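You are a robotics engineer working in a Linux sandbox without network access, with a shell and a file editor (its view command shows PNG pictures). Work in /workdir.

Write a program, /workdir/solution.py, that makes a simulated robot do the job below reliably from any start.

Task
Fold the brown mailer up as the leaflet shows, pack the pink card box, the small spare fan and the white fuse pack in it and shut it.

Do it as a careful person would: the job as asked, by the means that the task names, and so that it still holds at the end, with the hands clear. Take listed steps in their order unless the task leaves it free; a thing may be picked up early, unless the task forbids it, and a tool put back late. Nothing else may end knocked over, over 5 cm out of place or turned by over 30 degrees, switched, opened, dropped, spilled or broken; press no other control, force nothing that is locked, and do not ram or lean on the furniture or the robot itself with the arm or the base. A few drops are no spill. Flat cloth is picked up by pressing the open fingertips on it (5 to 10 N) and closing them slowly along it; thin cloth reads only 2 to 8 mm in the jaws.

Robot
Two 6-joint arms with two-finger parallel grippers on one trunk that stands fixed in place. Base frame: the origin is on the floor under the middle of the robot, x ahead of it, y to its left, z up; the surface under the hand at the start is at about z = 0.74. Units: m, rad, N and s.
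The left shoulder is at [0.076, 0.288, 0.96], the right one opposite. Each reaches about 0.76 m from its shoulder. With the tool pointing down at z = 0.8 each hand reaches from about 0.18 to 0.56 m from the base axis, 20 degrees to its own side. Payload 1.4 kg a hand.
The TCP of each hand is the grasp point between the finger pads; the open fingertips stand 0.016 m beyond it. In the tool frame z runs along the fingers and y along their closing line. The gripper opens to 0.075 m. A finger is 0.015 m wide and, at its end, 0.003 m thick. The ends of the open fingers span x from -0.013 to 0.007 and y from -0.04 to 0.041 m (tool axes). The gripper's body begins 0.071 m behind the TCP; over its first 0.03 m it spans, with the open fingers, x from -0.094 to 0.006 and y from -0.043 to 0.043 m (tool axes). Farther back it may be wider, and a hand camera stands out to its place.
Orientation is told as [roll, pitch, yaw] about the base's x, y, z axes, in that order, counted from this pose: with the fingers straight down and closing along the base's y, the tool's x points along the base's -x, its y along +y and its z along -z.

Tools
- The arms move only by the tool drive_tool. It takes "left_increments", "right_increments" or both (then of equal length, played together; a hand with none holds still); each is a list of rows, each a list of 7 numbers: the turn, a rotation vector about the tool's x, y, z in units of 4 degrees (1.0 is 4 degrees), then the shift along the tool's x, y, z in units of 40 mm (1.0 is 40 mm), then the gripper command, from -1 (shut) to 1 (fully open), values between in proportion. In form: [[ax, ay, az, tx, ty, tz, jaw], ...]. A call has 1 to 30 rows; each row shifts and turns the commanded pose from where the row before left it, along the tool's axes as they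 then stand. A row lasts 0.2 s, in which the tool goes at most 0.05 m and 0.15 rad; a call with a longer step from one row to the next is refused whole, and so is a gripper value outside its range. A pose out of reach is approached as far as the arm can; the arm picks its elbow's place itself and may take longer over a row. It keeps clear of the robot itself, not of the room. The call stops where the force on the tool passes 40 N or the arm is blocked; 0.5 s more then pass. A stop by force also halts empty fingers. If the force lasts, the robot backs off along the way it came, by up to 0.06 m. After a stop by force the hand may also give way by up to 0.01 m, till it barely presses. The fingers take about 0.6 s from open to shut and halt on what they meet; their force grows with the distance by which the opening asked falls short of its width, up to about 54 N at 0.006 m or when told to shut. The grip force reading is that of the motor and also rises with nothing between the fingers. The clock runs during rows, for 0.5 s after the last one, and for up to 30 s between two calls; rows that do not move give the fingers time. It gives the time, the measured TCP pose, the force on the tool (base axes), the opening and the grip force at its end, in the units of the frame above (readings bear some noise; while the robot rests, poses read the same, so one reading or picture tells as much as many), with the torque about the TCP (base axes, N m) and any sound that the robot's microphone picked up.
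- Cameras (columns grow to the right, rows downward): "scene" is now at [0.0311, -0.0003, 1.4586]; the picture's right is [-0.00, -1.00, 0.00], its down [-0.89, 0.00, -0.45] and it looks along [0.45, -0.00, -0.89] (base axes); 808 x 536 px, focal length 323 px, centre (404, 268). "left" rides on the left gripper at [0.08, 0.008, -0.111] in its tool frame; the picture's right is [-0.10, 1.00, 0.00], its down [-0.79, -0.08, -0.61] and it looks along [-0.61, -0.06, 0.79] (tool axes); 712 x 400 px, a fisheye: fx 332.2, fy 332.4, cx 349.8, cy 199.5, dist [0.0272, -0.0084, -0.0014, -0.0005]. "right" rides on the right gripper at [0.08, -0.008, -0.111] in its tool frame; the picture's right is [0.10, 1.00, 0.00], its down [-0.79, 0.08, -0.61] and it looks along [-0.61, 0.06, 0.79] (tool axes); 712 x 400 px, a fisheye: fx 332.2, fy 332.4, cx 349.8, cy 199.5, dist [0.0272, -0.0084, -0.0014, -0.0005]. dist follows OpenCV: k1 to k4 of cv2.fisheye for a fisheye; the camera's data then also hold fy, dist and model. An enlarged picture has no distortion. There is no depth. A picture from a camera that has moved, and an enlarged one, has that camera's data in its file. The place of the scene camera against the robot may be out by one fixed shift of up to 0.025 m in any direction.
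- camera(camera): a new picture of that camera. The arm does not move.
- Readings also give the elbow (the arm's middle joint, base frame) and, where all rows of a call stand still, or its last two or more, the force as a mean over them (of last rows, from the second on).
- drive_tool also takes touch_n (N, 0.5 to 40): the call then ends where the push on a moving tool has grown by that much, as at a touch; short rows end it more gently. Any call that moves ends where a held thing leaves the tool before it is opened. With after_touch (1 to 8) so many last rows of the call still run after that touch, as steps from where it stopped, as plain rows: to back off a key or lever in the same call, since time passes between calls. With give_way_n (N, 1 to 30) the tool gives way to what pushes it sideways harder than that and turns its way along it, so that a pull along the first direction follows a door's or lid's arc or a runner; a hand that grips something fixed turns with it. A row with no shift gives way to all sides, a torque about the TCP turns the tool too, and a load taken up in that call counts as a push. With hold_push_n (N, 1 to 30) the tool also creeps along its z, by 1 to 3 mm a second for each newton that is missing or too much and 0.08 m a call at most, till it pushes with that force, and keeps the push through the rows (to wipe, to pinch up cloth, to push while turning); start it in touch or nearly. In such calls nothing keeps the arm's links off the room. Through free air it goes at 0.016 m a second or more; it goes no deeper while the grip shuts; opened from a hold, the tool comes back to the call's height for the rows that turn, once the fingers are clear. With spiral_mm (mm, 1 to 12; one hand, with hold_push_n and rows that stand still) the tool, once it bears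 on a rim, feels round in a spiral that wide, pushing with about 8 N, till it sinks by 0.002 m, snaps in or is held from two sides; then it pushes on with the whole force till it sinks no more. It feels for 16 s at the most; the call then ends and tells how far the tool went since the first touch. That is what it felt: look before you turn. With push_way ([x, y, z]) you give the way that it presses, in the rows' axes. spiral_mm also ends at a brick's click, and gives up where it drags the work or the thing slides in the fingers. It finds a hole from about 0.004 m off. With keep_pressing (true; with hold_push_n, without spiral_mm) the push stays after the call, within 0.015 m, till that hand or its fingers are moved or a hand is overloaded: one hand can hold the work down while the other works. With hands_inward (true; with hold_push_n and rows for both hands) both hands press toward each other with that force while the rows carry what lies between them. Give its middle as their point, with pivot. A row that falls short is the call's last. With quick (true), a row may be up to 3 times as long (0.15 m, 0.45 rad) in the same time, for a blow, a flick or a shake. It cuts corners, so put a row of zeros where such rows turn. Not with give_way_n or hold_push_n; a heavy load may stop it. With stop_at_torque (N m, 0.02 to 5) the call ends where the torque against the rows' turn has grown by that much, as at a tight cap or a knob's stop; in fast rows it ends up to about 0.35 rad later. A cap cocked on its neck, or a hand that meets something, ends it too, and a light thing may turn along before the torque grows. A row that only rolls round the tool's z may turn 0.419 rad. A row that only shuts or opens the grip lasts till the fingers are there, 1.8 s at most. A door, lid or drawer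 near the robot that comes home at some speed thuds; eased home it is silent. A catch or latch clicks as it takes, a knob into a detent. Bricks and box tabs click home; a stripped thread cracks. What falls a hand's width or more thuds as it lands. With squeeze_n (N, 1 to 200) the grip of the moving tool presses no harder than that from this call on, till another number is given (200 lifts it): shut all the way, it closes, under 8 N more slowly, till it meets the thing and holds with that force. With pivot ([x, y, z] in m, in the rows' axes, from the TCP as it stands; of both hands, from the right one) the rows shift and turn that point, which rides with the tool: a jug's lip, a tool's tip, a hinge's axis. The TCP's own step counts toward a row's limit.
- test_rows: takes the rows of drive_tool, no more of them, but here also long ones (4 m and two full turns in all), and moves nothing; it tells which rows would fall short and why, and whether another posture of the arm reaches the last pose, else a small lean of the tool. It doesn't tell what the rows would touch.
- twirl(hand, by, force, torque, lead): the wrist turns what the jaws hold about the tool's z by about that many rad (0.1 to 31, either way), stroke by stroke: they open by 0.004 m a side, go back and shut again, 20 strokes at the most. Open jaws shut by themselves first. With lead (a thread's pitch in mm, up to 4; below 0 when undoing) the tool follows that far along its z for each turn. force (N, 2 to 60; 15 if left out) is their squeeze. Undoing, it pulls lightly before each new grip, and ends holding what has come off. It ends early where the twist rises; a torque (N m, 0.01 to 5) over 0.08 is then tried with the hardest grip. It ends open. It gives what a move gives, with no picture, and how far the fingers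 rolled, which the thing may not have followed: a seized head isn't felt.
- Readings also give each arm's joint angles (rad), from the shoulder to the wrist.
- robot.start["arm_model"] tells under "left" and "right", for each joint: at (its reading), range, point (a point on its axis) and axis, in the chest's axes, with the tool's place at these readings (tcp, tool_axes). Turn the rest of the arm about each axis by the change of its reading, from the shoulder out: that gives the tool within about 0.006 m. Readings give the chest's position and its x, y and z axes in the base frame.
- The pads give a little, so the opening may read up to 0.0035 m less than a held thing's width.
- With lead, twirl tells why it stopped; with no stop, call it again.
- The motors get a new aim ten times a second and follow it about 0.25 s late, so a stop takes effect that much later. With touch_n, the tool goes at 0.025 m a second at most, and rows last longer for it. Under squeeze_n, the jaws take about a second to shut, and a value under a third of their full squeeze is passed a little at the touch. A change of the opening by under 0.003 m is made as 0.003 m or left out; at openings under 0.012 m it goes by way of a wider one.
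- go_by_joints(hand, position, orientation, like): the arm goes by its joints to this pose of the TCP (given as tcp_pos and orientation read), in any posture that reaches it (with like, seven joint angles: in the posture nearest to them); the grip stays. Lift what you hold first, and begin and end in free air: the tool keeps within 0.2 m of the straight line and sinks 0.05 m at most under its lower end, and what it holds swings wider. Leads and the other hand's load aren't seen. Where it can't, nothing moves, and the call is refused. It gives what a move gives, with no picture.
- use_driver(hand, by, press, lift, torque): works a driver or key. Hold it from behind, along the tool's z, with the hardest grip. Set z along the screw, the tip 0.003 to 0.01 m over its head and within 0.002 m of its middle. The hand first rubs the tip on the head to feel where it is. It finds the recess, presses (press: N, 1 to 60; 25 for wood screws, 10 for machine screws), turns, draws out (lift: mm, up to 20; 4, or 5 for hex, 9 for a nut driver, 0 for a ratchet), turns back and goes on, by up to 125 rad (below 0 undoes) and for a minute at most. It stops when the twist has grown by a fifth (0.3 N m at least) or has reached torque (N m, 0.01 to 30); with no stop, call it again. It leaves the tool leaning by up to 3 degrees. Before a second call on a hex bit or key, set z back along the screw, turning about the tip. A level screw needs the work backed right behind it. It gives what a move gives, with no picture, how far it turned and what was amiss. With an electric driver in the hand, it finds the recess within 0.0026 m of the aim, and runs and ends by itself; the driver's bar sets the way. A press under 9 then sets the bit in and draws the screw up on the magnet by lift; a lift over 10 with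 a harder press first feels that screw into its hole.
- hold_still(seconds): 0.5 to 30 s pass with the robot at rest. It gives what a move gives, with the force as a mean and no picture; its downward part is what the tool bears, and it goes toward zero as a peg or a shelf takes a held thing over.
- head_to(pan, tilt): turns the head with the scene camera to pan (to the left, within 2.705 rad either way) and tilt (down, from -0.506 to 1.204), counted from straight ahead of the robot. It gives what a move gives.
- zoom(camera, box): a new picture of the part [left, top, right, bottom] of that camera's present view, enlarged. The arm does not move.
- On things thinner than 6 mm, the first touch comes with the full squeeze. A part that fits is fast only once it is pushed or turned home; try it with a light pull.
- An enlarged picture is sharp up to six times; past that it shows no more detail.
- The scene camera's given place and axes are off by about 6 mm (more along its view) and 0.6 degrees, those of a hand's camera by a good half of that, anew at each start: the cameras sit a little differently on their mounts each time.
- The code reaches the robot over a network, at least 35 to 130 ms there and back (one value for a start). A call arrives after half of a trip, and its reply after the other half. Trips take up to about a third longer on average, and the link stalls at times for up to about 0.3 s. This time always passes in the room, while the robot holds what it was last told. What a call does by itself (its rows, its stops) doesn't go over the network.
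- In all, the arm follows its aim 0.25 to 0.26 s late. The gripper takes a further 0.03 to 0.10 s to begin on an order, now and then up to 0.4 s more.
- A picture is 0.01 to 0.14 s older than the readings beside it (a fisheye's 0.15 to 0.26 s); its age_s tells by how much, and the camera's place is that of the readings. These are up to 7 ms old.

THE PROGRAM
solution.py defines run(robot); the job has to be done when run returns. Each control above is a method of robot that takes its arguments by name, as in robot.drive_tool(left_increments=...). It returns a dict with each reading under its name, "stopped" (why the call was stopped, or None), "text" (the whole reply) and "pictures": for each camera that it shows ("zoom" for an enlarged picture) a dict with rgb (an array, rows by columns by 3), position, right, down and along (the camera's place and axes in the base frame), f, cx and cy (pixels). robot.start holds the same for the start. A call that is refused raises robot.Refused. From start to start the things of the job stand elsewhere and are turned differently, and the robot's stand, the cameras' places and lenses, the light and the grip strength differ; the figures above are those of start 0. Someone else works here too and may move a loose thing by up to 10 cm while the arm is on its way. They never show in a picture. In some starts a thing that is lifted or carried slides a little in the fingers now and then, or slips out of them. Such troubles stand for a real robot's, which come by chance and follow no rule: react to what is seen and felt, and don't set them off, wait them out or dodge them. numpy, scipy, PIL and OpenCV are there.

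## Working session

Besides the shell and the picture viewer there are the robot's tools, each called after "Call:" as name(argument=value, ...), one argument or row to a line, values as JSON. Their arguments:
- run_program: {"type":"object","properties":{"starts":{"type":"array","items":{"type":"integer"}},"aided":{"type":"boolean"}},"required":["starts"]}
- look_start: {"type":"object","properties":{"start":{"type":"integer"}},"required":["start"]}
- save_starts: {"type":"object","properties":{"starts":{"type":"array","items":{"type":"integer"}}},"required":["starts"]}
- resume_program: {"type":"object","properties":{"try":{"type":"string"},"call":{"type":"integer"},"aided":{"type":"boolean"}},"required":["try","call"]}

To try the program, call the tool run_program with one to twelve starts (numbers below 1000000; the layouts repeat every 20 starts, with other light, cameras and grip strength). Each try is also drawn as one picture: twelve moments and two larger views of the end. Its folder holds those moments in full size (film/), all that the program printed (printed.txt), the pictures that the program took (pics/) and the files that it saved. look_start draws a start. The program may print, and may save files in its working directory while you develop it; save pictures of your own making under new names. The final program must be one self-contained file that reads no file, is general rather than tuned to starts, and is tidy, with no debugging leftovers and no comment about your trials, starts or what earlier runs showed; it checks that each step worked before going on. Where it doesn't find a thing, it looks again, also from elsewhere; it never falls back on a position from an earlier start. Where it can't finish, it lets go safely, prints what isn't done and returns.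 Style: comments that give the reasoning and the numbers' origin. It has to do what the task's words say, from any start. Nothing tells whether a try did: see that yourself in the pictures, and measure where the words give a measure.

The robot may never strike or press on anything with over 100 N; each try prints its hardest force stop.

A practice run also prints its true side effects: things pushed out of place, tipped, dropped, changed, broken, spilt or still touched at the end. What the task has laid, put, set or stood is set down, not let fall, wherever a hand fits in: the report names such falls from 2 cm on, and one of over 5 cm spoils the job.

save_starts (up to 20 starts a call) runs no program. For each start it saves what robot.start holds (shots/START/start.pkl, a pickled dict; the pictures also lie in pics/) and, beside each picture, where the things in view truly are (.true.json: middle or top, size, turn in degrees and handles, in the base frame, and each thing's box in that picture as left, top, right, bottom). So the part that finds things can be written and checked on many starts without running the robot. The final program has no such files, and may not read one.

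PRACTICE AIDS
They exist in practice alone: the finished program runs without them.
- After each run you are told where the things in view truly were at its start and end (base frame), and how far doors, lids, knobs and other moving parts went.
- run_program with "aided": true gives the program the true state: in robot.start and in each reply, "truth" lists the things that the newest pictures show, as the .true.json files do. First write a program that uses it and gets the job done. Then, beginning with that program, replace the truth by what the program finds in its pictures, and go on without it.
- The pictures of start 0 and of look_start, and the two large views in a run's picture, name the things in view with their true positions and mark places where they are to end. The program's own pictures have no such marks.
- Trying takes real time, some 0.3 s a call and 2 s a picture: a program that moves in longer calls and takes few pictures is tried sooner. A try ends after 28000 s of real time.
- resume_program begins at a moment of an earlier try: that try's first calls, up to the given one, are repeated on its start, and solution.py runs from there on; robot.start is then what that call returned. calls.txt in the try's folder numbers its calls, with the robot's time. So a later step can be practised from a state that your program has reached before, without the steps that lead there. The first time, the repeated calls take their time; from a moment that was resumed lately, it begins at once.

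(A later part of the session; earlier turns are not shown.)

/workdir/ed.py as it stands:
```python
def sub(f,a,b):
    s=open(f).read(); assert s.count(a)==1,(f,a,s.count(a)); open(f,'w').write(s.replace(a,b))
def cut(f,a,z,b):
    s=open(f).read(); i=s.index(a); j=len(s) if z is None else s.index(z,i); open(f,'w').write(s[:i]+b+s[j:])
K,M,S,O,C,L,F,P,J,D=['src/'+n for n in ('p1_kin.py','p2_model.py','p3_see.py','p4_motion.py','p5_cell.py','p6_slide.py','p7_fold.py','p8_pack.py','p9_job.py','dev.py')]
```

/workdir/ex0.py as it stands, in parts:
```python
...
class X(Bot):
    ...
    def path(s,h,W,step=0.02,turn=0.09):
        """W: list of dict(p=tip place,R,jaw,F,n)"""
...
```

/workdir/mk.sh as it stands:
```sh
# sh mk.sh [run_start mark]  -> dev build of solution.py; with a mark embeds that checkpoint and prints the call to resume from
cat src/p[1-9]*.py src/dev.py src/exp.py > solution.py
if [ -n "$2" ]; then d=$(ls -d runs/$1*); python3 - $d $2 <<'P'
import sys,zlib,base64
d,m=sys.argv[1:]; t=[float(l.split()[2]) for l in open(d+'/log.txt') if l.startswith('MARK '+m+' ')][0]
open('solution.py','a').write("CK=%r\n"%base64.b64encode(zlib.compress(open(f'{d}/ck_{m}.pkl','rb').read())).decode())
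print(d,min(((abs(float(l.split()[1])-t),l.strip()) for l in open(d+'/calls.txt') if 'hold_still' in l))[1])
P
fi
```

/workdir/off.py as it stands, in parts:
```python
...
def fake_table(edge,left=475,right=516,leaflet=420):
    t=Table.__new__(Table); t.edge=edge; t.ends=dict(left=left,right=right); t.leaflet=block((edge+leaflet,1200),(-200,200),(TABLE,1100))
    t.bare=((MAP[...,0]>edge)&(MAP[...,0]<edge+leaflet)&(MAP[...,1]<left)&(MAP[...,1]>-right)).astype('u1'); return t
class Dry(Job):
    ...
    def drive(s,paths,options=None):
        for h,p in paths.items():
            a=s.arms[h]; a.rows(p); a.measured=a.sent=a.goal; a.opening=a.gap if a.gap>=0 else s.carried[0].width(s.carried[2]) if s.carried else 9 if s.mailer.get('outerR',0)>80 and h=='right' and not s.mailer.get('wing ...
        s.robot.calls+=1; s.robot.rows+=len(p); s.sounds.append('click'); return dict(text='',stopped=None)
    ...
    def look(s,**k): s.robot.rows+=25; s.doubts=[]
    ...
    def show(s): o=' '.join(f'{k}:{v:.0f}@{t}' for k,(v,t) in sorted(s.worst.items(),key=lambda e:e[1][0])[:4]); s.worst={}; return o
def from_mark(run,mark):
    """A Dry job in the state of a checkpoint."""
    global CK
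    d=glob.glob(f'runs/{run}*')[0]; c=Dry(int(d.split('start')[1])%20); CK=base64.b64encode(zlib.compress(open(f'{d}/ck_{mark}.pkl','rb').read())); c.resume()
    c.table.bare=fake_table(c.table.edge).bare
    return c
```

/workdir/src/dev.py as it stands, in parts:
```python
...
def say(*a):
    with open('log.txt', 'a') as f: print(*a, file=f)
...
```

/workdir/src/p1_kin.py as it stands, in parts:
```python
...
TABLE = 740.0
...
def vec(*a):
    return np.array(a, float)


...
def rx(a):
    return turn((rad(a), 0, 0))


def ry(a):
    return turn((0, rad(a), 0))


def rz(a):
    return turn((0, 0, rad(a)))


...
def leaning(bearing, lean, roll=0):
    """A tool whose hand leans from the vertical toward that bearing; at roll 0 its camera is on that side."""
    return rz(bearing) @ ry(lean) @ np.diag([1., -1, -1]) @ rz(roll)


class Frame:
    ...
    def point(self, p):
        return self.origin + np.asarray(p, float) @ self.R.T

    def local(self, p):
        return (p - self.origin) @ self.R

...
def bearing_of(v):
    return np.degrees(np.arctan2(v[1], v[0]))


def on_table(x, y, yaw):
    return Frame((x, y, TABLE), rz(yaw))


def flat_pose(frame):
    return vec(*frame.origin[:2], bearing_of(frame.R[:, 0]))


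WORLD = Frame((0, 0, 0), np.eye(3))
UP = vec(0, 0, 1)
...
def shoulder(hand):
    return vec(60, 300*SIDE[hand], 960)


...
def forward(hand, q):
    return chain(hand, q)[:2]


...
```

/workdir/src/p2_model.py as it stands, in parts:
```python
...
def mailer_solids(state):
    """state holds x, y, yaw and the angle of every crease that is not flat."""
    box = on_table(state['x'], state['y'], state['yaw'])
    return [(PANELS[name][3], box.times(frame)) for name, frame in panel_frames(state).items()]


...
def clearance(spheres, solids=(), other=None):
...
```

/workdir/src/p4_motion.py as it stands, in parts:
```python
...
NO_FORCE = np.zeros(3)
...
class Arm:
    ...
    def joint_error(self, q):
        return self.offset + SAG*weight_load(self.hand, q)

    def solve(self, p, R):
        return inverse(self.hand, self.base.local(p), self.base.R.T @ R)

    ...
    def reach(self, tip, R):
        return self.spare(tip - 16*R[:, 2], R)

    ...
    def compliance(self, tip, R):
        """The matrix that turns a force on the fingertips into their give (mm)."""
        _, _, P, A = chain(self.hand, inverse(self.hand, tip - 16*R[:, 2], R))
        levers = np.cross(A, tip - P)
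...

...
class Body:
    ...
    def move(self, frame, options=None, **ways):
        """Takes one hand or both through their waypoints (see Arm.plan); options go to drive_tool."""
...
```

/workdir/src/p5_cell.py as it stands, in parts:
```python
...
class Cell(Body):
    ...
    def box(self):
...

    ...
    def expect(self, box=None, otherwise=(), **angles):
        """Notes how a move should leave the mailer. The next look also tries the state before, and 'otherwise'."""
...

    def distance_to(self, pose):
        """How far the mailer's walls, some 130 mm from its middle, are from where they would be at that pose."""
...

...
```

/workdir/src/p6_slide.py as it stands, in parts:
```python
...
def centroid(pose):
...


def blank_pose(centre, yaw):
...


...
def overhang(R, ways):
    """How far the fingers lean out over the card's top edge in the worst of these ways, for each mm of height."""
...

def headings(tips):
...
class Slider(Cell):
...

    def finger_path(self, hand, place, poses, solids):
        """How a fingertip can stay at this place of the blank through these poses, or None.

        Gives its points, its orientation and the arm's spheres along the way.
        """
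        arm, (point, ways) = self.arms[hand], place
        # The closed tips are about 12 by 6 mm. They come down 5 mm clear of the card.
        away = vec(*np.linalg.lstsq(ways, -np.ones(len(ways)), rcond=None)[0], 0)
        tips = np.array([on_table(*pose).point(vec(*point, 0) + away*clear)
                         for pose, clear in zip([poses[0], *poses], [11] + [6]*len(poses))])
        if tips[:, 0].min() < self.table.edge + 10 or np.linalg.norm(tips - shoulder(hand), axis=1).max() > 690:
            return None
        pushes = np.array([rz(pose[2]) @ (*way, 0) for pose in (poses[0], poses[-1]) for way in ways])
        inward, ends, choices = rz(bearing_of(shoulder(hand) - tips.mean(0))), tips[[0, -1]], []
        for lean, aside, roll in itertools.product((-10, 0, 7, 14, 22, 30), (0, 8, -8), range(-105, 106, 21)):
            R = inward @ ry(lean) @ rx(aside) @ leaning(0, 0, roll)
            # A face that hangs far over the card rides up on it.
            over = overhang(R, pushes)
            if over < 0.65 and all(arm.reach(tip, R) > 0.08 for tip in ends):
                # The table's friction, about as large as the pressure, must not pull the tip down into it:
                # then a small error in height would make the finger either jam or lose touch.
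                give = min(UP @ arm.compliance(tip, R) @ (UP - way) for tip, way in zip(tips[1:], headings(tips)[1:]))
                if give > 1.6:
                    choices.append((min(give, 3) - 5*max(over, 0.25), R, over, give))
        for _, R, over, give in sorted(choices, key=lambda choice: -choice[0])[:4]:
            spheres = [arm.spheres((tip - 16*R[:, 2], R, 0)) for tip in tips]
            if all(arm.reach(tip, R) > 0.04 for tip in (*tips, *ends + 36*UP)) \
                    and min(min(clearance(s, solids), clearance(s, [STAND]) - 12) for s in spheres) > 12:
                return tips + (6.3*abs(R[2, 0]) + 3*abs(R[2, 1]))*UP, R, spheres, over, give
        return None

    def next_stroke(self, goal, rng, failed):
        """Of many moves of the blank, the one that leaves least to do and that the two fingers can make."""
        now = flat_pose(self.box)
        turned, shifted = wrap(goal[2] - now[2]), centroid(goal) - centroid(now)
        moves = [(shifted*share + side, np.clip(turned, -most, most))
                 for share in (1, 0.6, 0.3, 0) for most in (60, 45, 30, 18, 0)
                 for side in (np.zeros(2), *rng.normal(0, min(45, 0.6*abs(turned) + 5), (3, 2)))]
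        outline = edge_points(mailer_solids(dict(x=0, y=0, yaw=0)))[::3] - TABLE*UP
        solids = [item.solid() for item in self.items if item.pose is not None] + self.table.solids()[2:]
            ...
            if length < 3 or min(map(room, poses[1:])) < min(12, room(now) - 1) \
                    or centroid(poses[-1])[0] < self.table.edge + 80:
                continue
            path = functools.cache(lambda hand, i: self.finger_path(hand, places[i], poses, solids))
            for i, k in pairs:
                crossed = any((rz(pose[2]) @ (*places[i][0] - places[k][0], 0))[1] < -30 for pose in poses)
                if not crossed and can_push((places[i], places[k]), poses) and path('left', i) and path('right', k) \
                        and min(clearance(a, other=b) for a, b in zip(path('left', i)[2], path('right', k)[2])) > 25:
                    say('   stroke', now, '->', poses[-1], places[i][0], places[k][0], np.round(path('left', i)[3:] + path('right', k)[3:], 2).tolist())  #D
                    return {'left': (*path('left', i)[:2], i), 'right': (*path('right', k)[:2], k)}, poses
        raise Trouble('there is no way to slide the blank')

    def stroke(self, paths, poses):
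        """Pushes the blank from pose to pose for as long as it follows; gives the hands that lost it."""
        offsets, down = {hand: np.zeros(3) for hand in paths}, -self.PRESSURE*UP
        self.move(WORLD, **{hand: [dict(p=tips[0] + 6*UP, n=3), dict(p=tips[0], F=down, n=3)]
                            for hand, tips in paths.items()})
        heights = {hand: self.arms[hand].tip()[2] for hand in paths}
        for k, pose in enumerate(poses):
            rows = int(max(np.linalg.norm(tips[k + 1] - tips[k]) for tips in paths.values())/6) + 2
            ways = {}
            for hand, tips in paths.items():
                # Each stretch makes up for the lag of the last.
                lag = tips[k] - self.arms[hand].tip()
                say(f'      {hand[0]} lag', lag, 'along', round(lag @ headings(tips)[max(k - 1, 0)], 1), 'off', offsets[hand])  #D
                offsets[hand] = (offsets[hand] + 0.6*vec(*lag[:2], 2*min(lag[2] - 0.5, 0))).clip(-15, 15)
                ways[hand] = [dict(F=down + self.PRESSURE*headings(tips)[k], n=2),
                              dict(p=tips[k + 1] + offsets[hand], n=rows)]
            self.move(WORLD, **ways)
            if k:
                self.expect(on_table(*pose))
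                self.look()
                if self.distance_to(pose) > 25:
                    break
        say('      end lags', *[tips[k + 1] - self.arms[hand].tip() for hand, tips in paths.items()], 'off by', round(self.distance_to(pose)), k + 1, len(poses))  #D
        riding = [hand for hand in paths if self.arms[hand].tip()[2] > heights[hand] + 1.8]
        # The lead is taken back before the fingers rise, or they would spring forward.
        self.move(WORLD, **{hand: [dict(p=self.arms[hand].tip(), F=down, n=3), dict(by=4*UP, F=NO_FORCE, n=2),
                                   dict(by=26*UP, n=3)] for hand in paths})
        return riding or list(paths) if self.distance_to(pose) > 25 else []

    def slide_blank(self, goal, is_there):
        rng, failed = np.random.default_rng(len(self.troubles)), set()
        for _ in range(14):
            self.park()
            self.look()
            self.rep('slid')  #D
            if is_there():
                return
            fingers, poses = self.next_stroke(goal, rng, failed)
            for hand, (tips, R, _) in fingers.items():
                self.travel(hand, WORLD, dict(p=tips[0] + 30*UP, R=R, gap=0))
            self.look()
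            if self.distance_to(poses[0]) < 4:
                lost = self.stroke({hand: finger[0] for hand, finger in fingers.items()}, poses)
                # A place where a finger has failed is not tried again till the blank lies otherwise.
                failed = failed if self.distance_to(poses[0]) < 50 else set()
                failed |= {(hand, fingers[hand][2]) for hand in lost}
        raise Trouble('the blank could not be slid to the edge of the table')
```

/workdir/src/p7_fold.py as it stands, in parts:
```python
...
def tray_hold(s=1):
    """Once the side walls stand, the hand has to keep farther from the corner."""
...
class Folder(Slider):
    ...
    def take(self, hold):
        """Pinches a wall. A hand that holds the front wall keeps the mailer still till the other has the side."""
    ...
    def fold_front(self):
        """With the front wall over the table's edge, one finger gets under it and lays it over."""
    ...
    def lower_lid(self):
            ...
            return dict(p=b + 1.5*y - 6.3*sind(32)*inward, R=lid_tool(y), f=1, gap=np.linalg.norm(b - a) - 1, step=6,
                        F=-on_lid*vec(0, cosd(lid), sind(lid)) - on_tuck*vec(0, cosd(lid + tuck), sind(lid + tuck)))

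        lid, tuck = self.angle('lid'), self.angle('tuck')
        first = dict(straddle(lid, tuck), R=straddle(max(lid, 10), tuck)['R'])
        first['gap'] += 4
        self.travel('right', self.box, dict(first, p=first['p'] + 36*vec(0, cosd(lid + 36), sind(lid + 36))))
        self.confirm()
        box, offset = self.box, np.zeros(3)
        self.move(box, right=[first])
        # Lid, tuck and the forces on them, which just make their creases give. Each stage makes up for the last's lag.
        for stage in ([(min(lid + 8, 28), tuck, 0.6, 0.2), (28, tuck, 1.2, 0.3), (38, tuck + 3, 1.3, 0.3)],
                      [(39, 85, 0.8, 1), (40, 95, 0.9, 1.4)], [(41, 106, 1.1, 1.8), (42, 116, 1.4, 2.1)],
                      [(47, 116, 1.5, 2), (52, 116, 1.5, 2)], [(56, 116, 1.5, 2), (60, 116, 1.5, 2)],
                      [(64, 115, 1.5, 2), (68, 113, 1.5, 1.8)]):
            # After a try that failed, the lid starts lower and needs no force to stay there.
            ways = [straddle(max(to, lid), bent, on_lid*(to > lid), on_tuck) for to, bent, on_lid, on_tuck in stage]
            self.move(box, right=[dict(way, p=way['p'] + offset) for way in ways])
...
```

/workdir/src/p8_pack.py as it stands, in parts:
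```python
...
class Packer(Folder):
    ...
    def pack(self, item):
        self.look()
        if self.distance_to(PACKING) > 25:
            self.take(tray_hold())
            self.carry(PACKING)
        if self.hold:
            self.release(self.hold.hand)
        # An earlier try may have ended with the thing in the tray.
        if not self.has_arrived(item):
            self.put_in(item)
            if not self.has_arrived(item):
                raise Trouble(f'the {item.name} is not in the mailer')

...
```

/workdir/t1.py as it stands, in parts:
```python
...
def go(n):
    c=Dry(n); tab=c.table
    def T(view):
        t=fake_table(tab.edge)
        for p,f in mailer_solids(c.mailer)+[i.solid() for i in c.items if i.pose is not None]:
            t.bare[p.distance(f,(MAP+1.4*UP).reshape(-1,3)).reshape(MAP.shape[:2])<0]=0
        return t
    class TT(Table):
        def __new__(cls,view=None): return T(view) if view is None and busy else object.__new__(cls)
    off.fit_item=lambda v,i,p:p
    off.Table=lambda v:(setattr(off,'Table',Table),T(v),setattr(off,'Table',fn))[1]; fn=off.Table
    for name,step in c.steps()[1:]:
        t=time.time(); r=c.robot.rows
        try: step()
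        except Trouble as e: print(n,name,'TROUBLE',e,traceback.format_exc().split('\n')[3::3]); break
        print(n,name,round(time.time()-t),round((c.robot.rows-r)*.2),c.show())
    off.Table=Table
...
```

```bash
cd /workdir; cat > e_.py <<'E'
from ed import *
sub(F,"        box, offset = self.box, np.zeros(3)\n","        self.expect(lid=53, tuck=70)\n        box, offset = self.box, np.zeros(3)\n")
sub(P,"self.take(tray_hold())","self.take(self.hold or tray_hold())")
cut(L,"    def finger_path(self","    def next_stroke",'''    def finger_path(self, hand, place, poses, solids):
        """How a fingertip can stay at this place of the blank through these poses, or None.

        Gives its points, its orientation and the arm's spheres along the way.
        """
        arm, (point, ways) = self.arms[hand], place
        # The closed tips are about 12 by 6 mm. They come down 5 mm clear of the card.
        away = vec(*np.linalg.lstsq(ways, -np.ones(len(ways)), rcond=None)[0], 0)
        tips = np.array([on_table(*pose).point(vec(*point, 0) + away*clear)
                         for pose, clear in zip([poses[0], *poses], [11] + [6]*len(poses))])
        # Where the blank overhangs, the tip goes down past it. It must not cross the table's edge.
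        in_air = tips[:, 0].max() < self.table.edge - 16
        if not in_air and tips[:, 0].min() < self.table.edge + 10 \\
                or np.linalg.norm(tips - shoulder(hand), axis=1).max() > 690:
            return None
        pushes = np.array([rz(pose[2]) @ (*way, 0) for pose in (poses[0], poses[-1]) for way in ways])
        inward, ends, choices = rz(bearing_of(shoulder(hand) - tips.mean(0))), tips[[0, -1]], []
        for lean, aside, roll in itertools.product((-10, 0, 7, 14, 22, 30), (0, 8, -8), range(-105, 106, 21)):
            R = inward @ ry(lean) @ rx(aside) @ leaning(0, 0, roll)
            # A face that hangs far over the card rides up on it.
            over = overhang(R, pushes)
            if over < (0.35 if in_air else 0.65) and all(arm.reach(tip, R) > 0.08 for tip in ends):
                # The table's friction, about as large as the pressure, must not pull the tip down into it:
                # then a small error in height would make the finger either jam or lose touch.
                give = 3 if in_air else min(UP @ arm.compliance(tip, R) @ (UP - way)
                                            for tip, way in zip(tips[1:], headings(tips)[1:]))
                if give > 1.6:
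                    choices.append((min(give, 3) - 5*max(over, 0.25*(not in_air)), R))
        for _, R in sorted(choices, key=lambda choice: -choice[0])[:4]:
            steps = [(tip - 16*R[:, 2], R, 0) for tip in tips]
            spheres = [arm.spheres(step) for step in steps]
            if all(arm.reach(tip, R) > 0.04 for tip in (*tips, *ends + 36*UP)) \\
                    and min(clearance(s, solids) for s in spheres) > 12 and min(map(arm.cabinet_room, steps)) > 20:
                return tips + (6.3*abs(R[2, 0]) + 3*abs(R[2, 1]) - 5*in_air)*UP, R, spheres
        return None

''')
sub(L,", places[k][0], np.round(path('left', i)[3:] + path('right', k)[3:], 2).tolist())  #D",", places[k][0], [bool(path(*a)[0][0, 0] < self.table.edge) for a in (('left', i), ('right', k))])  #D")
cut(L,"    def stroke(self","    def slide_blank",'''    def stroke(self, paths, poses):
        """Pushes the blank from pose to pose for as long as it follows; gives the hands that lost it."""
        offsets = {hand: np.zeros(3) for hand in paths}
        down = {hand: -self.PRESSURE*UP*(tips[0, 0] > self.table.edge) for hand, tips in paths.items()}
        self.move(WORLD, **{hand: [dict(p=tips[0] + 6*UP, n=3), dict(p=tips[0], F=down[hand], n=3)]
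                            for hand, tips in paths.items()})
        heights, last = {hand: self.arms[hand].tip()[2] for hand in paths}, len(poses) - 1
        # Each stretch makes up for the fingers' lag in the one before, and up to three more for the blank's.
        for stretch in range(last + 4):
            k, ways = min(stretch, last), {}
            rows = int(max(np.linalg.norm(tips[k + 1] - tips[k]) for tips in paths.values())/6) + 2
            for hand, tips in paths.items():
                lag = tips[k + (stretch > last)] - self.arms[hand].tip()
                if stretch > last:
                    lag[:2] = (tips[-1] - self.box.point(on_table(*poses[-1]).local(tips[-1])))[:2]
                say(f'      {hand[0]} lag', lag, 'along', round(lag @ headings(tips)[max(k - 1, 0)], 1), 'off', offsets[hand])  #D
                offsets[hand] = (offsets[hand] + 0.7*vec(*lag[:2], 1.7*min(lag[2] - 0.5, 0))).clip(-22, 22)
                ways[hand] = [dict(F=down[hand] + (0.7 - 0.7*down[hand][2])*headings(tips)[k], n=2),
                              dict(p=tips[k + 1] + offsets[hand], n=rows)]
            self.move(WORLD, **ways)
            if k:
                self.expect(*[on_table(*poses[k])]*(stretch <= last))
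                self.look()
                if self.distance_to(poses[k]) > 25 or self.distance_to(poses[-1]) < 4:
                    break
        say('      end lags', *[tips[k + 1] - self.arms[hand].tip() for hand, tips in paths.items()], 'off by', round(self.distance_to(poses[k])), stretch + 1, len(poses))  #D
        riding = [hand for hand in paths if self.arms[hand].tip()[2] > heights[hand] + 1.8]
        # The lead is taken back before the fingers rise, or they would spring forward.
        self.move(WORLD, **{hand: [dict(p=self.arms[hand].tip(), F=down[hand], n=3), dict(by=4*UP, F=NO_FORCE, n=2),
                                   dict(by=28*UP, n=3)] for hand in paths})
        return riding or list(paths) if self.distance_to(poses[k]) > 25 else []

''')
E
python3 e_.py; grep -h ' lag \[' runs/078_start{1,8,11}/log.txt | awk 'NR%7==0' | head -50
```

```text
      l lag [-0.7 -6.   2.8] along -4.9 off [ 1.3 -3.5  0. ]
      r lag [1.5 1.8 2.1] along -0.4 off [5.2 8.5 0. ]
      l lag [ 0.7 -4.5  3.7] along 2.4 off [ 2.3 -0.8  0. ]
      r lag [-2.6  7.5  1.4] along 5.8 off [5.7 5.5 0. ]
      l lag [3.6 1.8 3.6] along 1.4 off [0. 0. 0.]
      r lag [ 0.7 -3.4  1.2] along -3.0 off [ 2.1 -0.6  0. ]
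      l lag [ 5.  -0.6  3. ] along -1.6 off [4.3 0.4 0. ]
      r lag [2.  1.5 2.1] along 1.9 off [0. 0. 0.]
      l lag [-0.5 -0.3  1. ] along -0.5 off [-4.8 -1.1 -1.7]
      r lag [-1.2 -4.   0.8] along 4.0 off [ 0.6 -0.2  0. ]
      l lag [ 2.5 -1.3  3.5] along 1.6 off [0. 0. 0.]
      r lag [1.3 2.8 2.3] along 2.6 off [0. 0. 0.]
      l lag [ 4.  -1.1  2.5] along -1.0 off [3.7 0.1 0. ]
      r lag [4.5 2.3 2.2] along 3.5 off [3.2 1.5 0. ]
      l lag [-0.3  3.   3.5] along -2.8 off [3.5 2.1 0. ]
      r lag [-7.7 -3.5  0.3] along -7.3 off [8.1 4.3 0. ]
      l lag [ 8.5 -2.2  4.6] along 7.1 off [0. 0. 0.]
      r lag [4.4 1.7 4.7] along -1.7 off [0. 0. 0.]
      l lag [ 6.4 -2.5  3. ] along 5.7 off [0. 0. 0.]
      r lag [ 3.5 -1.5  3.7] along -2.3 off [0. 0. 0.]
      l lag [0.7 1.5 1.8] along 0.3 off [ 1.7 -1.   0. ]
      r lag [-1.1  3.3  2.3] along 2.7 off [1.4 0.3 0. ]
```

```bash
cd /workdir; cat > e_.py <<'E'
from ed import *
sub(L,"self.expect(*[on_table(*poses[k])]*(stretch <= last))","self.expect(on_table(*poses[k]))")
E
python3 e_.py; cat > t2.py <<'E'
from off import *
import off
off.say=lambda *a:LOG.append(a)
seed=int(sys.argv[1]); rng=np.random.default_rng(seed)
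class Noisy(Dry):
    def stroke(s,paths,poses):
        Dry.stroke(s,paths,poses); a,b=poses[0],poses[-1]; spin=b[2]-a[2]; d=centroid(b)-centroid(a); n=np.hypot(np.linalg.norm(d),2.3*spin)
        e=min(1,n/100); s.expect(on_table(*blank_pose(centroid(a)+d*rng.uniform(.92,1)+rng.normal(0,2+3*e,2)+(4*e,0),a[2]+spin*rng.uniform(.85,1)+rng.normal(0,.7+e)))); return []
class Done(Exception): pass
def stop(*a): raise Done
for n in (map(int,sys.argv[2].split(',')) if ',' in sys.argv[2] else range(int(sys.argv[2]))):
    LOG=[]; c=Noisy(n%20)
    if n>=20:
        r0=np.random.default_rng(n); e=r0.choice([250,300,350,400]); c.table=fake_table(e,leaflet=r0.uniform(390,460)); yaw=r0.uniform(-180,180); p=blank_pose((e+r0.uniform(150,200)-(e-250)*.2,r0.uniform(-150,120)),yaw); c.mailer=dict(zip(('x','y','yaw'),p))
    for it,p in zip(c.items,((410,-350,0),(410,350,0),(410,-455,90))):
        it.pose=vec(*p)
        while clearance(np.array([[*it.pose[:2],TABLE,45]]),mailer_solids(c.mailer))<0: it.pose[1]*=1.05
    t=time.time(); p0=flat_pose(c.box); e=c.table.edge; c.confirm=stop
    try: c.fold_front()
    except Done: r='ok'
    except Trouble as x: r=str(x)
    print(n,e,p0,r,sum('stroke' in a[0] for a in LOG),round(time.time()-t),[a[1:] for a in LOG if 'CLOSE' in a[0]],flat_pose(c.box) if r!='ok' else '',flush=True)
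    if len(sys.argv)>3 or r!='ok':
        for a in LOG:
            if 'stroke' in a[0] or 'window' in a[0]: print(*a)
E
(timeout 550 python3 t2.py 0 1,5,12,15,17,2 v > o1.txt 2>&1 &  timeout 550 python3 t2.py 1 20 > o2.txt 2>&1; wait); cat o1.txt o2.txt
```

```text
1 350 [552.1 -87.7  70.4] ok 5 40 [] 
   window 300 340
   stroke [552.1 -87.7  70.4] -> [502.8 -55.9  10.4] [ 73.  209.3] [-133.2  -53.3] [False, False]
   stroke [514.2 -52.7  18.3] -> [509.  -39.6   0.3] [-35.  270.5] [-133.2  -53.3] [False, False]
   stroke [514.9 -36.5   0.1] -> [473.5 -54.  -17.9] [ 73.  209.3] [-195.   -47.4] [False, True]
   stroke [477.1 -62.2 -16.8] -> [437.8   2.3 -61.8] [-131.7  175. ] [133.2 -53.3] [False, False]
   stroke [442.9  -7.5 -55.3] -> [432.   0. -87.] [-133.2   53.3] [133.2 -53.3] [False, False]
5 300 [531.3   4.2  63.1] ok 3 7 [] 
   window 250 290
   stroke [531.3   4.2  63.1] -> [414.1 -54.9   3.1] [ 73.  209.3] [ -60 -115] [False, False]
   stroke [421.  -57.9   6.3] -> [374.3 -33.4 -53.7] [133.2  53.3] [  60 -115] [False, False]
   stroke [378.9 -36.6 -50.8] -> [382.   0. -87.] [-101  119] [133.2 -53.3] [False, False]
12 300 [ 495.  -156.1   31.2] ok 3 14 [] 
   window 250 290
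   stroke [ 495.  -156.1   31.2] -> [ 463.9 -114.1    1.2] [ 73.  209.3] [-133.2  -53.3] [False, False]
   stroke [ 477.8 -109.5    4.6] -> [392.5 -30.9 -55.4] [-133.2   53.3] [133.2 -53.3] [False, False]
   stroke [411.1 -30.  -45. ] -> [382.   0. -87.] [-101  119] [133.2 -53.3] [False, False]
15 350 [503.3 -23.1 105.2] ok 5 28 [] 
   window 300 340
   stroke [503.3 -23.1 105.2] -> [482.5 -13.1 150.2] [133.2 -53.3] [-101  119] [False, False]
   stroke [493.7 -11.5 143.8] -> [474.8  18.7 173.8] [  60 -115] [-133.2   53.3] [False, False]
   stroke [473.8  24.8 172.4] -> [450.8  32.2 202.4] [-133.2  -53.3] [ 73.  209.3] [False, False]
   stroke [ 465.8   39.4 -163.5] -> [ 432.8   16.9 -118.5] [-133.2  -53.3] [131.7 175. ] [False, False]
   stroke [ 438.8   19.1 -115.7] -> [432.   0. -87.] [-133.2  -53.3] [133.2  53.3] [False, False]
17 300 [ 467.     0.3 -179.9] ok 2 5 [] 
   window 250 290
   stroke [ 467.     0.3 -179.9] -> [ 407.5  -11.  -119.9] [ -60 -115] [-133.2   53.3] [False, False]
   stroke [ 411.2   -9.5 -124.4] -> [382.   0. -87.] [-133.2  -53.3] [133.2  53.3] [False, False]
2 400 [ 495.9 -114.3 -109.4] ok 1 2 [] 
   window 350 390
   stroke [ 495.9 -114.3 -109.4] -> [482.  -0. -87.] [-133.2  -53.3] [101 119] [False, False]
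0 250 [323.4 -16.2 -93.7] ok 1 2 [] 
1 350 [552.1 -87.7  70.4] ok 4 29 [] 
2 400 [ 495.9 -114.3 -109.4] ok 1 2 [] 
3 250 [ 373.9   47.8 -145.4] ok 1 3 [] 
4 300 [ 485.6  -53.8 -121. ] ok 1 3 [] 
5 300 [531.3   4.2  63.1] ok 3 12 [] 
6 350 [ 467.  -124.9 -107. ] ok 1 3 [] 
7 300 [471.1 -17.  -84.2] ok 1 2 [] 
8 250 [384.2 -36.6 -80.6] ok 1 2 [] 
9 300 [ 414.5 -111.   -77.2] ok 1 2 [] 
10 250 [425.1 -63.3 -75. ] ok 1 2 [] 
11 250 [ 396.7  -75.9 -105.6] ok 1 2 [] 
12 300 [ 495.  -156.1   31.2] ok 3 13 [] 
13 350 [462.  120.5 -54.2] ok 1 3 [] 
14 300 [473.4  36.  -70.6] ok 1 2 [] 
15 350 [503.3 -23.1 105.2] ok 5 61 [] 
16 350 [ 477.    15.1 -111.6] ok 1 2 [] 
17 300 [ 467.     0.3 -179.9] ok 3 6 [] 
18 350 [443.4 -79.1 -79.5] ok 1 2 [] 
19 300 [425.   44.9 -93.7] ok 1 2 [] 
```

```bash
cd /workdir; cat > t6.py <<'E'
from off import *
import off
off.say=lambda *a:print(*a) if 'window' in a[0] or 'CLOSE' in a[0] else 0
for s in map(int,sys.argv[2:]):
    k=int(sys.argv[1]); c=from_mark(f'078_start{s}',f's{k}')
    for name,step in c.steps()[k:(3 if k==2 else 99)]:
        r=c.robot.rows
        try: step()
        except Trouble as e: print(s,name,'TROUBLE',e,traceback.format_exc().split('\n')[3::3]); break
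        print(s,name,round((c.robot.rows-r)*.2),c.show())
E
(timeout 550 python3 t6.py 2 0 3 8 10 11 > o1.txt 2>&1; timeout 300 python3 t6.py 7 0 3 >> o1.txt 2>&1 ) &  timeout 550 python3 t6.py 10 2 4 5 6 9 10 > o2.txt 2>&1; wait; cat o1.txt o2.txt
```

```text
   window 216.5 240.5
0 fold the front wall 157 qr:12@slid stand:19@slid ql:25@slid hands:44@sweep 132 f5.9
   window 219.5 237.5
3 fold the front wall 176 ql:8@slid stand:19@slid qr:21@slid hands:44@sweep 132 f3.6
   window 221.5 231.5
8 fold the front wall 159 qr:7@slid stand:17@slid walls:21@slid ql:27@front top
   window 217.5 243.5
10 fold the front wall 171 ql:12@slid stand:21@slid qr:23@front top hands:44@sweep 132 f0.6
   window 220.5 228.5
11 fold the front wall 171 qr:7@slid stand:15@slid ql:25@front top walls:25@slid
Traceback (most recent call last):
  File "/workdir/t6.py", line 8, in <module>
    try: step()
         ~~~~^^
  File "<string>", line 2013, in <lambda>
  File "<string>", line 1961, in pack
  File "<string>", line 1979, in put_in
  File "<string>", line 1884, in pick
  File "<string>", line 567, in fit_item
AttributeError: 'NoneType' object has no attribute 'card'
2 fold the right wing 67 qr:28@sweep 156 f4.0 ql:30@ walls:31@ hands:40@sweep 140 f4.0
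2 fold the left wing 78 walls:25@carried ql:28@sweep 156 f4.0 qr:30@sweep 156 f4.0 hands:38@sweep 140 f3.1
2 bend the tuck TROUBLE the mailer does not follow the hand ['         ~~~~^^', 'off.Trouble: the mailer does not follow the hand']
4 fold the right wing 67 qr:27@sweep 156 f3.9 ql:30@ hands:43@sweep 140 f2.5 walls:57@
4 fold the left wing 77 qr:28@sweep 156 f3.9 ql:28@sweep 156 f3.9 hands:36@sweep 140 f4.0 walls:51@carried
4 bend the tuck 76 qr:8@tuck 124 stand:29@tuck 124 walls:51@carried hands:244@lid preset
4 shut the lid 64 qr:27@pressed walls:51@lid [ 42 116] [-4.  3.  5.] stand:59@pressed hands:290@lid [ 60 116] [-4.  2.  7.]
5 fold the right wing 67 ql:27@ walls:31@ qr:37@sweep 156 f4.0 hands:40@sweep 140 f4.0
5 fold the left wing TROUBLE the mailer does not follow the hand ['         ~~~~^^', '  File "<string>", line 1429, in carry']
6 fold the right wing 67 ql:25@ qr:26@sweep 156 f3.7 hands:35@sweep 140 f3.4 walls:39@
6 fold the left wing 77 ql:23@sweep 156 f0.7 qr:27@sweep 156 f3.7 walls:30@carried hands:41@sweep 140 f0.9
6 bend the tuck 75 qr:11@carried stand:27@tuck 124 walls:35@carried hands:189@lid preset
6 shut the lid 66 qr:26@pressed walls:35@lid [ 42 116] [-0. -4. -1.] stand:59@pressed hands:225@lid [ 60 116] [-1. -4. -3.]
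9 fold the right wing 67 ql:31@ qr:34@sweep 156 f4.0 hands:40@sweep 140 f4.0 walls:51@
9 fold the left wing TROUBLE the mailer does not follow the hand ['         ~~~~^^', '  File "<string>", line 1429, in carry']
10 fold the right wing 66 qr:23@sweep 156 f0.8 ql:26@ hands:39@sweep 140 f1.2 walls:54@
10 fold the left wing 78 ql:25@sweep 156 f0.0 qr:25@sweep 156 f0.8 hands:44@sweep 140 f0.6 walls:48@carried
10 bend the tuck 75 qr:11@carried stand:20@tuck 124 walls:48@carried hands:267@lid preset
10 shut the lid 67 qr:13@lid preset walls:48@lid [ 42 116] [ 4. -1. -0.] stand:59@pressed hands:306@lid [ 60 116] [ 4. -1. -1.]
```

```bash
cd /workdir; python3 - <<'E'
from ed import *
sub('off.py',"a.measured=a.sent=a.goal;","q=a.solve(*a.goal); a.measured=a.sent=forward(h,q-a.joint_error(q));")
sub('t6.py',"for s in map","off.fit_item=lambda v,i,p:p\nfor s in map")
E
(timeout 500 python3 t6.py 7 0 3 5 > o1.txt 2>&1 ) &  timeout 550 python3 t6.py 11 2 4 5 6 9 10 > o2.txt 2>&1; wait; cat o1.txt o2.txt
```

```text
0 pack the pink card box 61 qr:24@grip pink walls:48@ stand:56@carried hands:402@grip pink
0 pack the small spare fan 48 ql:17@grip black walls:48@grip black stand:55@grip pink hands:390@grip black
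0 pack the white fuse pack 47 qr:23@grip white walls:48@grip black stand:58@grip black hands:434@grip white
0 fold the right wing 66 qr:24@sweep 156 f1.5 ql:31@grip white hands:41@sweep 140 f1.5 walls:54@grip white
0 fold the left wing 77 qr:25@sweep 156 f1.5 ql:30@sweep 156 f1.5 hands:41@sweep 140 f1.5 walls:48@carried
0 bend the tuck 74 qr:17@tuck 124 stand:25@tuck 124 walls:48@carried hands:253@lid preset
0 shut the lid 66 qr:23@lid preset walls:48@lid [ 42 116] [ 0. -0. -0.] stand:59@pressed hands:299@lid [ 60 116] [ 0.  0. -0.]
3 pack the pink card box 61 qr:25@carried walls:51@ stand:59@carried hands:402@grip pink
3 pack the small spare fan 48 ql:16@grip black walls:51@grip black stand:55@grip pink hands:390@grip black
3 pack the white fuse pack 43 qr:25@grip white walls:51@grip black stand:58@grip black hands:434@grip white
3 fold the right wing 66 qr:25@sweep 156 f1.5 ql:30@grip white hands:41@sweep 140 f1.5 walls:57@grip white
3 fold the left wing 77 qr:27@sweep 156 f1.5 ql:29@sweep 156 f1.5 hands:41@sweep 140 f1.5 walls:51@carried
3 bend the tuck 76 qr:9@carried stand:25@tuck 124 walls:51@carried hands:253@lid preset
3 shut the lid 66 qr:24@lid preset walls:51@lid [ 42 116] [-0. -0. -0.] stand:59@pressed hands:299@lid [ 60 116] [-0. -0.  0.]
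5 pack the pink card box 64 walls:26@ qr:37@carried stand:56@carried hands:378@grip pink
5 pack the small spare fan 48 ql:9@grip black walls:26@grip black stand:55@grip pink hands:389@grip black
5 pack the white fuse pack 47 walls:26@grip black qr:30@grip white stand:56@grip black hands:410@grip white
5 fold the right wing 66 ql:27@grip white walls:31@grip white qr:37@sweep 156 f1.6 hands:41@sweep 140 f1.5
5 fold the left wing 77 walls:24@carried ql:26@sweep 156 f1.6 qr:38@sweep 156 f1.6 hands:41@sweep 140 f1.5
5 bend the tuck 76 qr:12@tuck 90 stand:24@tuck 124 walls:26@carried hands:240@lid preset
5 shut the lid 66 walls:26@lid [ 42 116] [-0. -0.  0.] qr:31@lid preset stand:59@pressed hands:274@lid [ 60 116] [-0. -0.  0.]
2 fold the left wing 47 walls:24@carried ql:28@sweep 156 f1.5 hands:51@sweep 140 f1.5 stand:54@sweep 156 f1.5
2 bend the tuck 74 qr:19@tuck 124 stand:25@tuck 124 walls:26@carried hands:240@lid preset
2 shut the lid 66 qr:25@lid preset walls:26@lid [ 42 116] [-0.  0.  0.] stand:59@pressed hands:274@lid [ 60 116] [-0. -0.  0.]
4 fold the left wing 47 ql:28@sweep 156 f1.5 hands:49@sweep 140 f1.5 walls:51@carried qr:55@
4 bend the tuck 74 qr:16@tuck 124 stand:25@tuck 124 walls:51@carried hands:254@lid preset
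4 shut the lid 66 qr:25@lid preset walls:51@lid [ 42 116] [-0.  0.  0.] stand:59@pressed hands:299@lid [ 60 116] [-0. -0.  0.]
5 fold the left wing 47 walls:24@carried ql:26@sweep 156 f1.6 hands:52@sweep 140 f1.5 stand:54@sweep 156 f1.6
5 bend the tuck 74 qr:12@tuck 90 stand:24@tuck 124 walls:26@carried hands:240@lid preset
5 shut the lid 66 walls:26@lid [ 42 116] [-0. -0.  0.] qr:31@lid preset stand:59@pressed hands:274@lid [ 60 116] [-0. -0.  0.]
6 fold the left wing 46 ql:23@sweep 156 f1.5 walls:30@carried stand:51@sweep 156 f1.5 hands:52@sweep 140 f1.5
6 bend the tuck 76 qr:10@carried stand:25@tuck 124 walls:35@carried hands:189@lid preset
6 shut the lid 66 qr:26@pressed walls:35@lid [ 42 116] [ 0. -0. -0.] stand:59@pressed hands:225@lid [ 60 116] [-0. -0. -0.]
9 fold the left wing 47 ql:30@sweep 156 f1.5 walls:45@carried hands:51@sweep 140 f1.5 stand:57@sweep 156 f1.5
9 bend the tuck 76 qr:11@carried stand:24@tuck 124 walls:45@carried hands:254@lid preset
9 shut the lid 66 qr:27@lid preset walls:45@lid [ 42 116] [-0.  0.  0.] stand:59@pressed hands:299@lid [ 60 116] [-0. -0.  0.]
10 fold the left wing 47 ql:25@sweep 156 f1.5 walls:48@carried hands:49@sweep 140 f1.5 qr:56@
10 bend the tuck 74 qr:16@tuck 124 stand:25@tuck 124 walls:48@carried hands:253@lid preset
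10 shut the lid 66 qr:23@pressed walls:48@lid [ 42 116] [ 0. -0. -0.] stand:59@pressed hands:299@lid [ 60 116] [ 0.  0. -0.]
```

```bash
cd /workdir; sh mk.sh; python3 -c "import solution"; (nohup nice -n 19 python3 t2.py 3 $(seq -s, 20 79) > o3.txt 2>&1 &)
```

```text
(no output)
```

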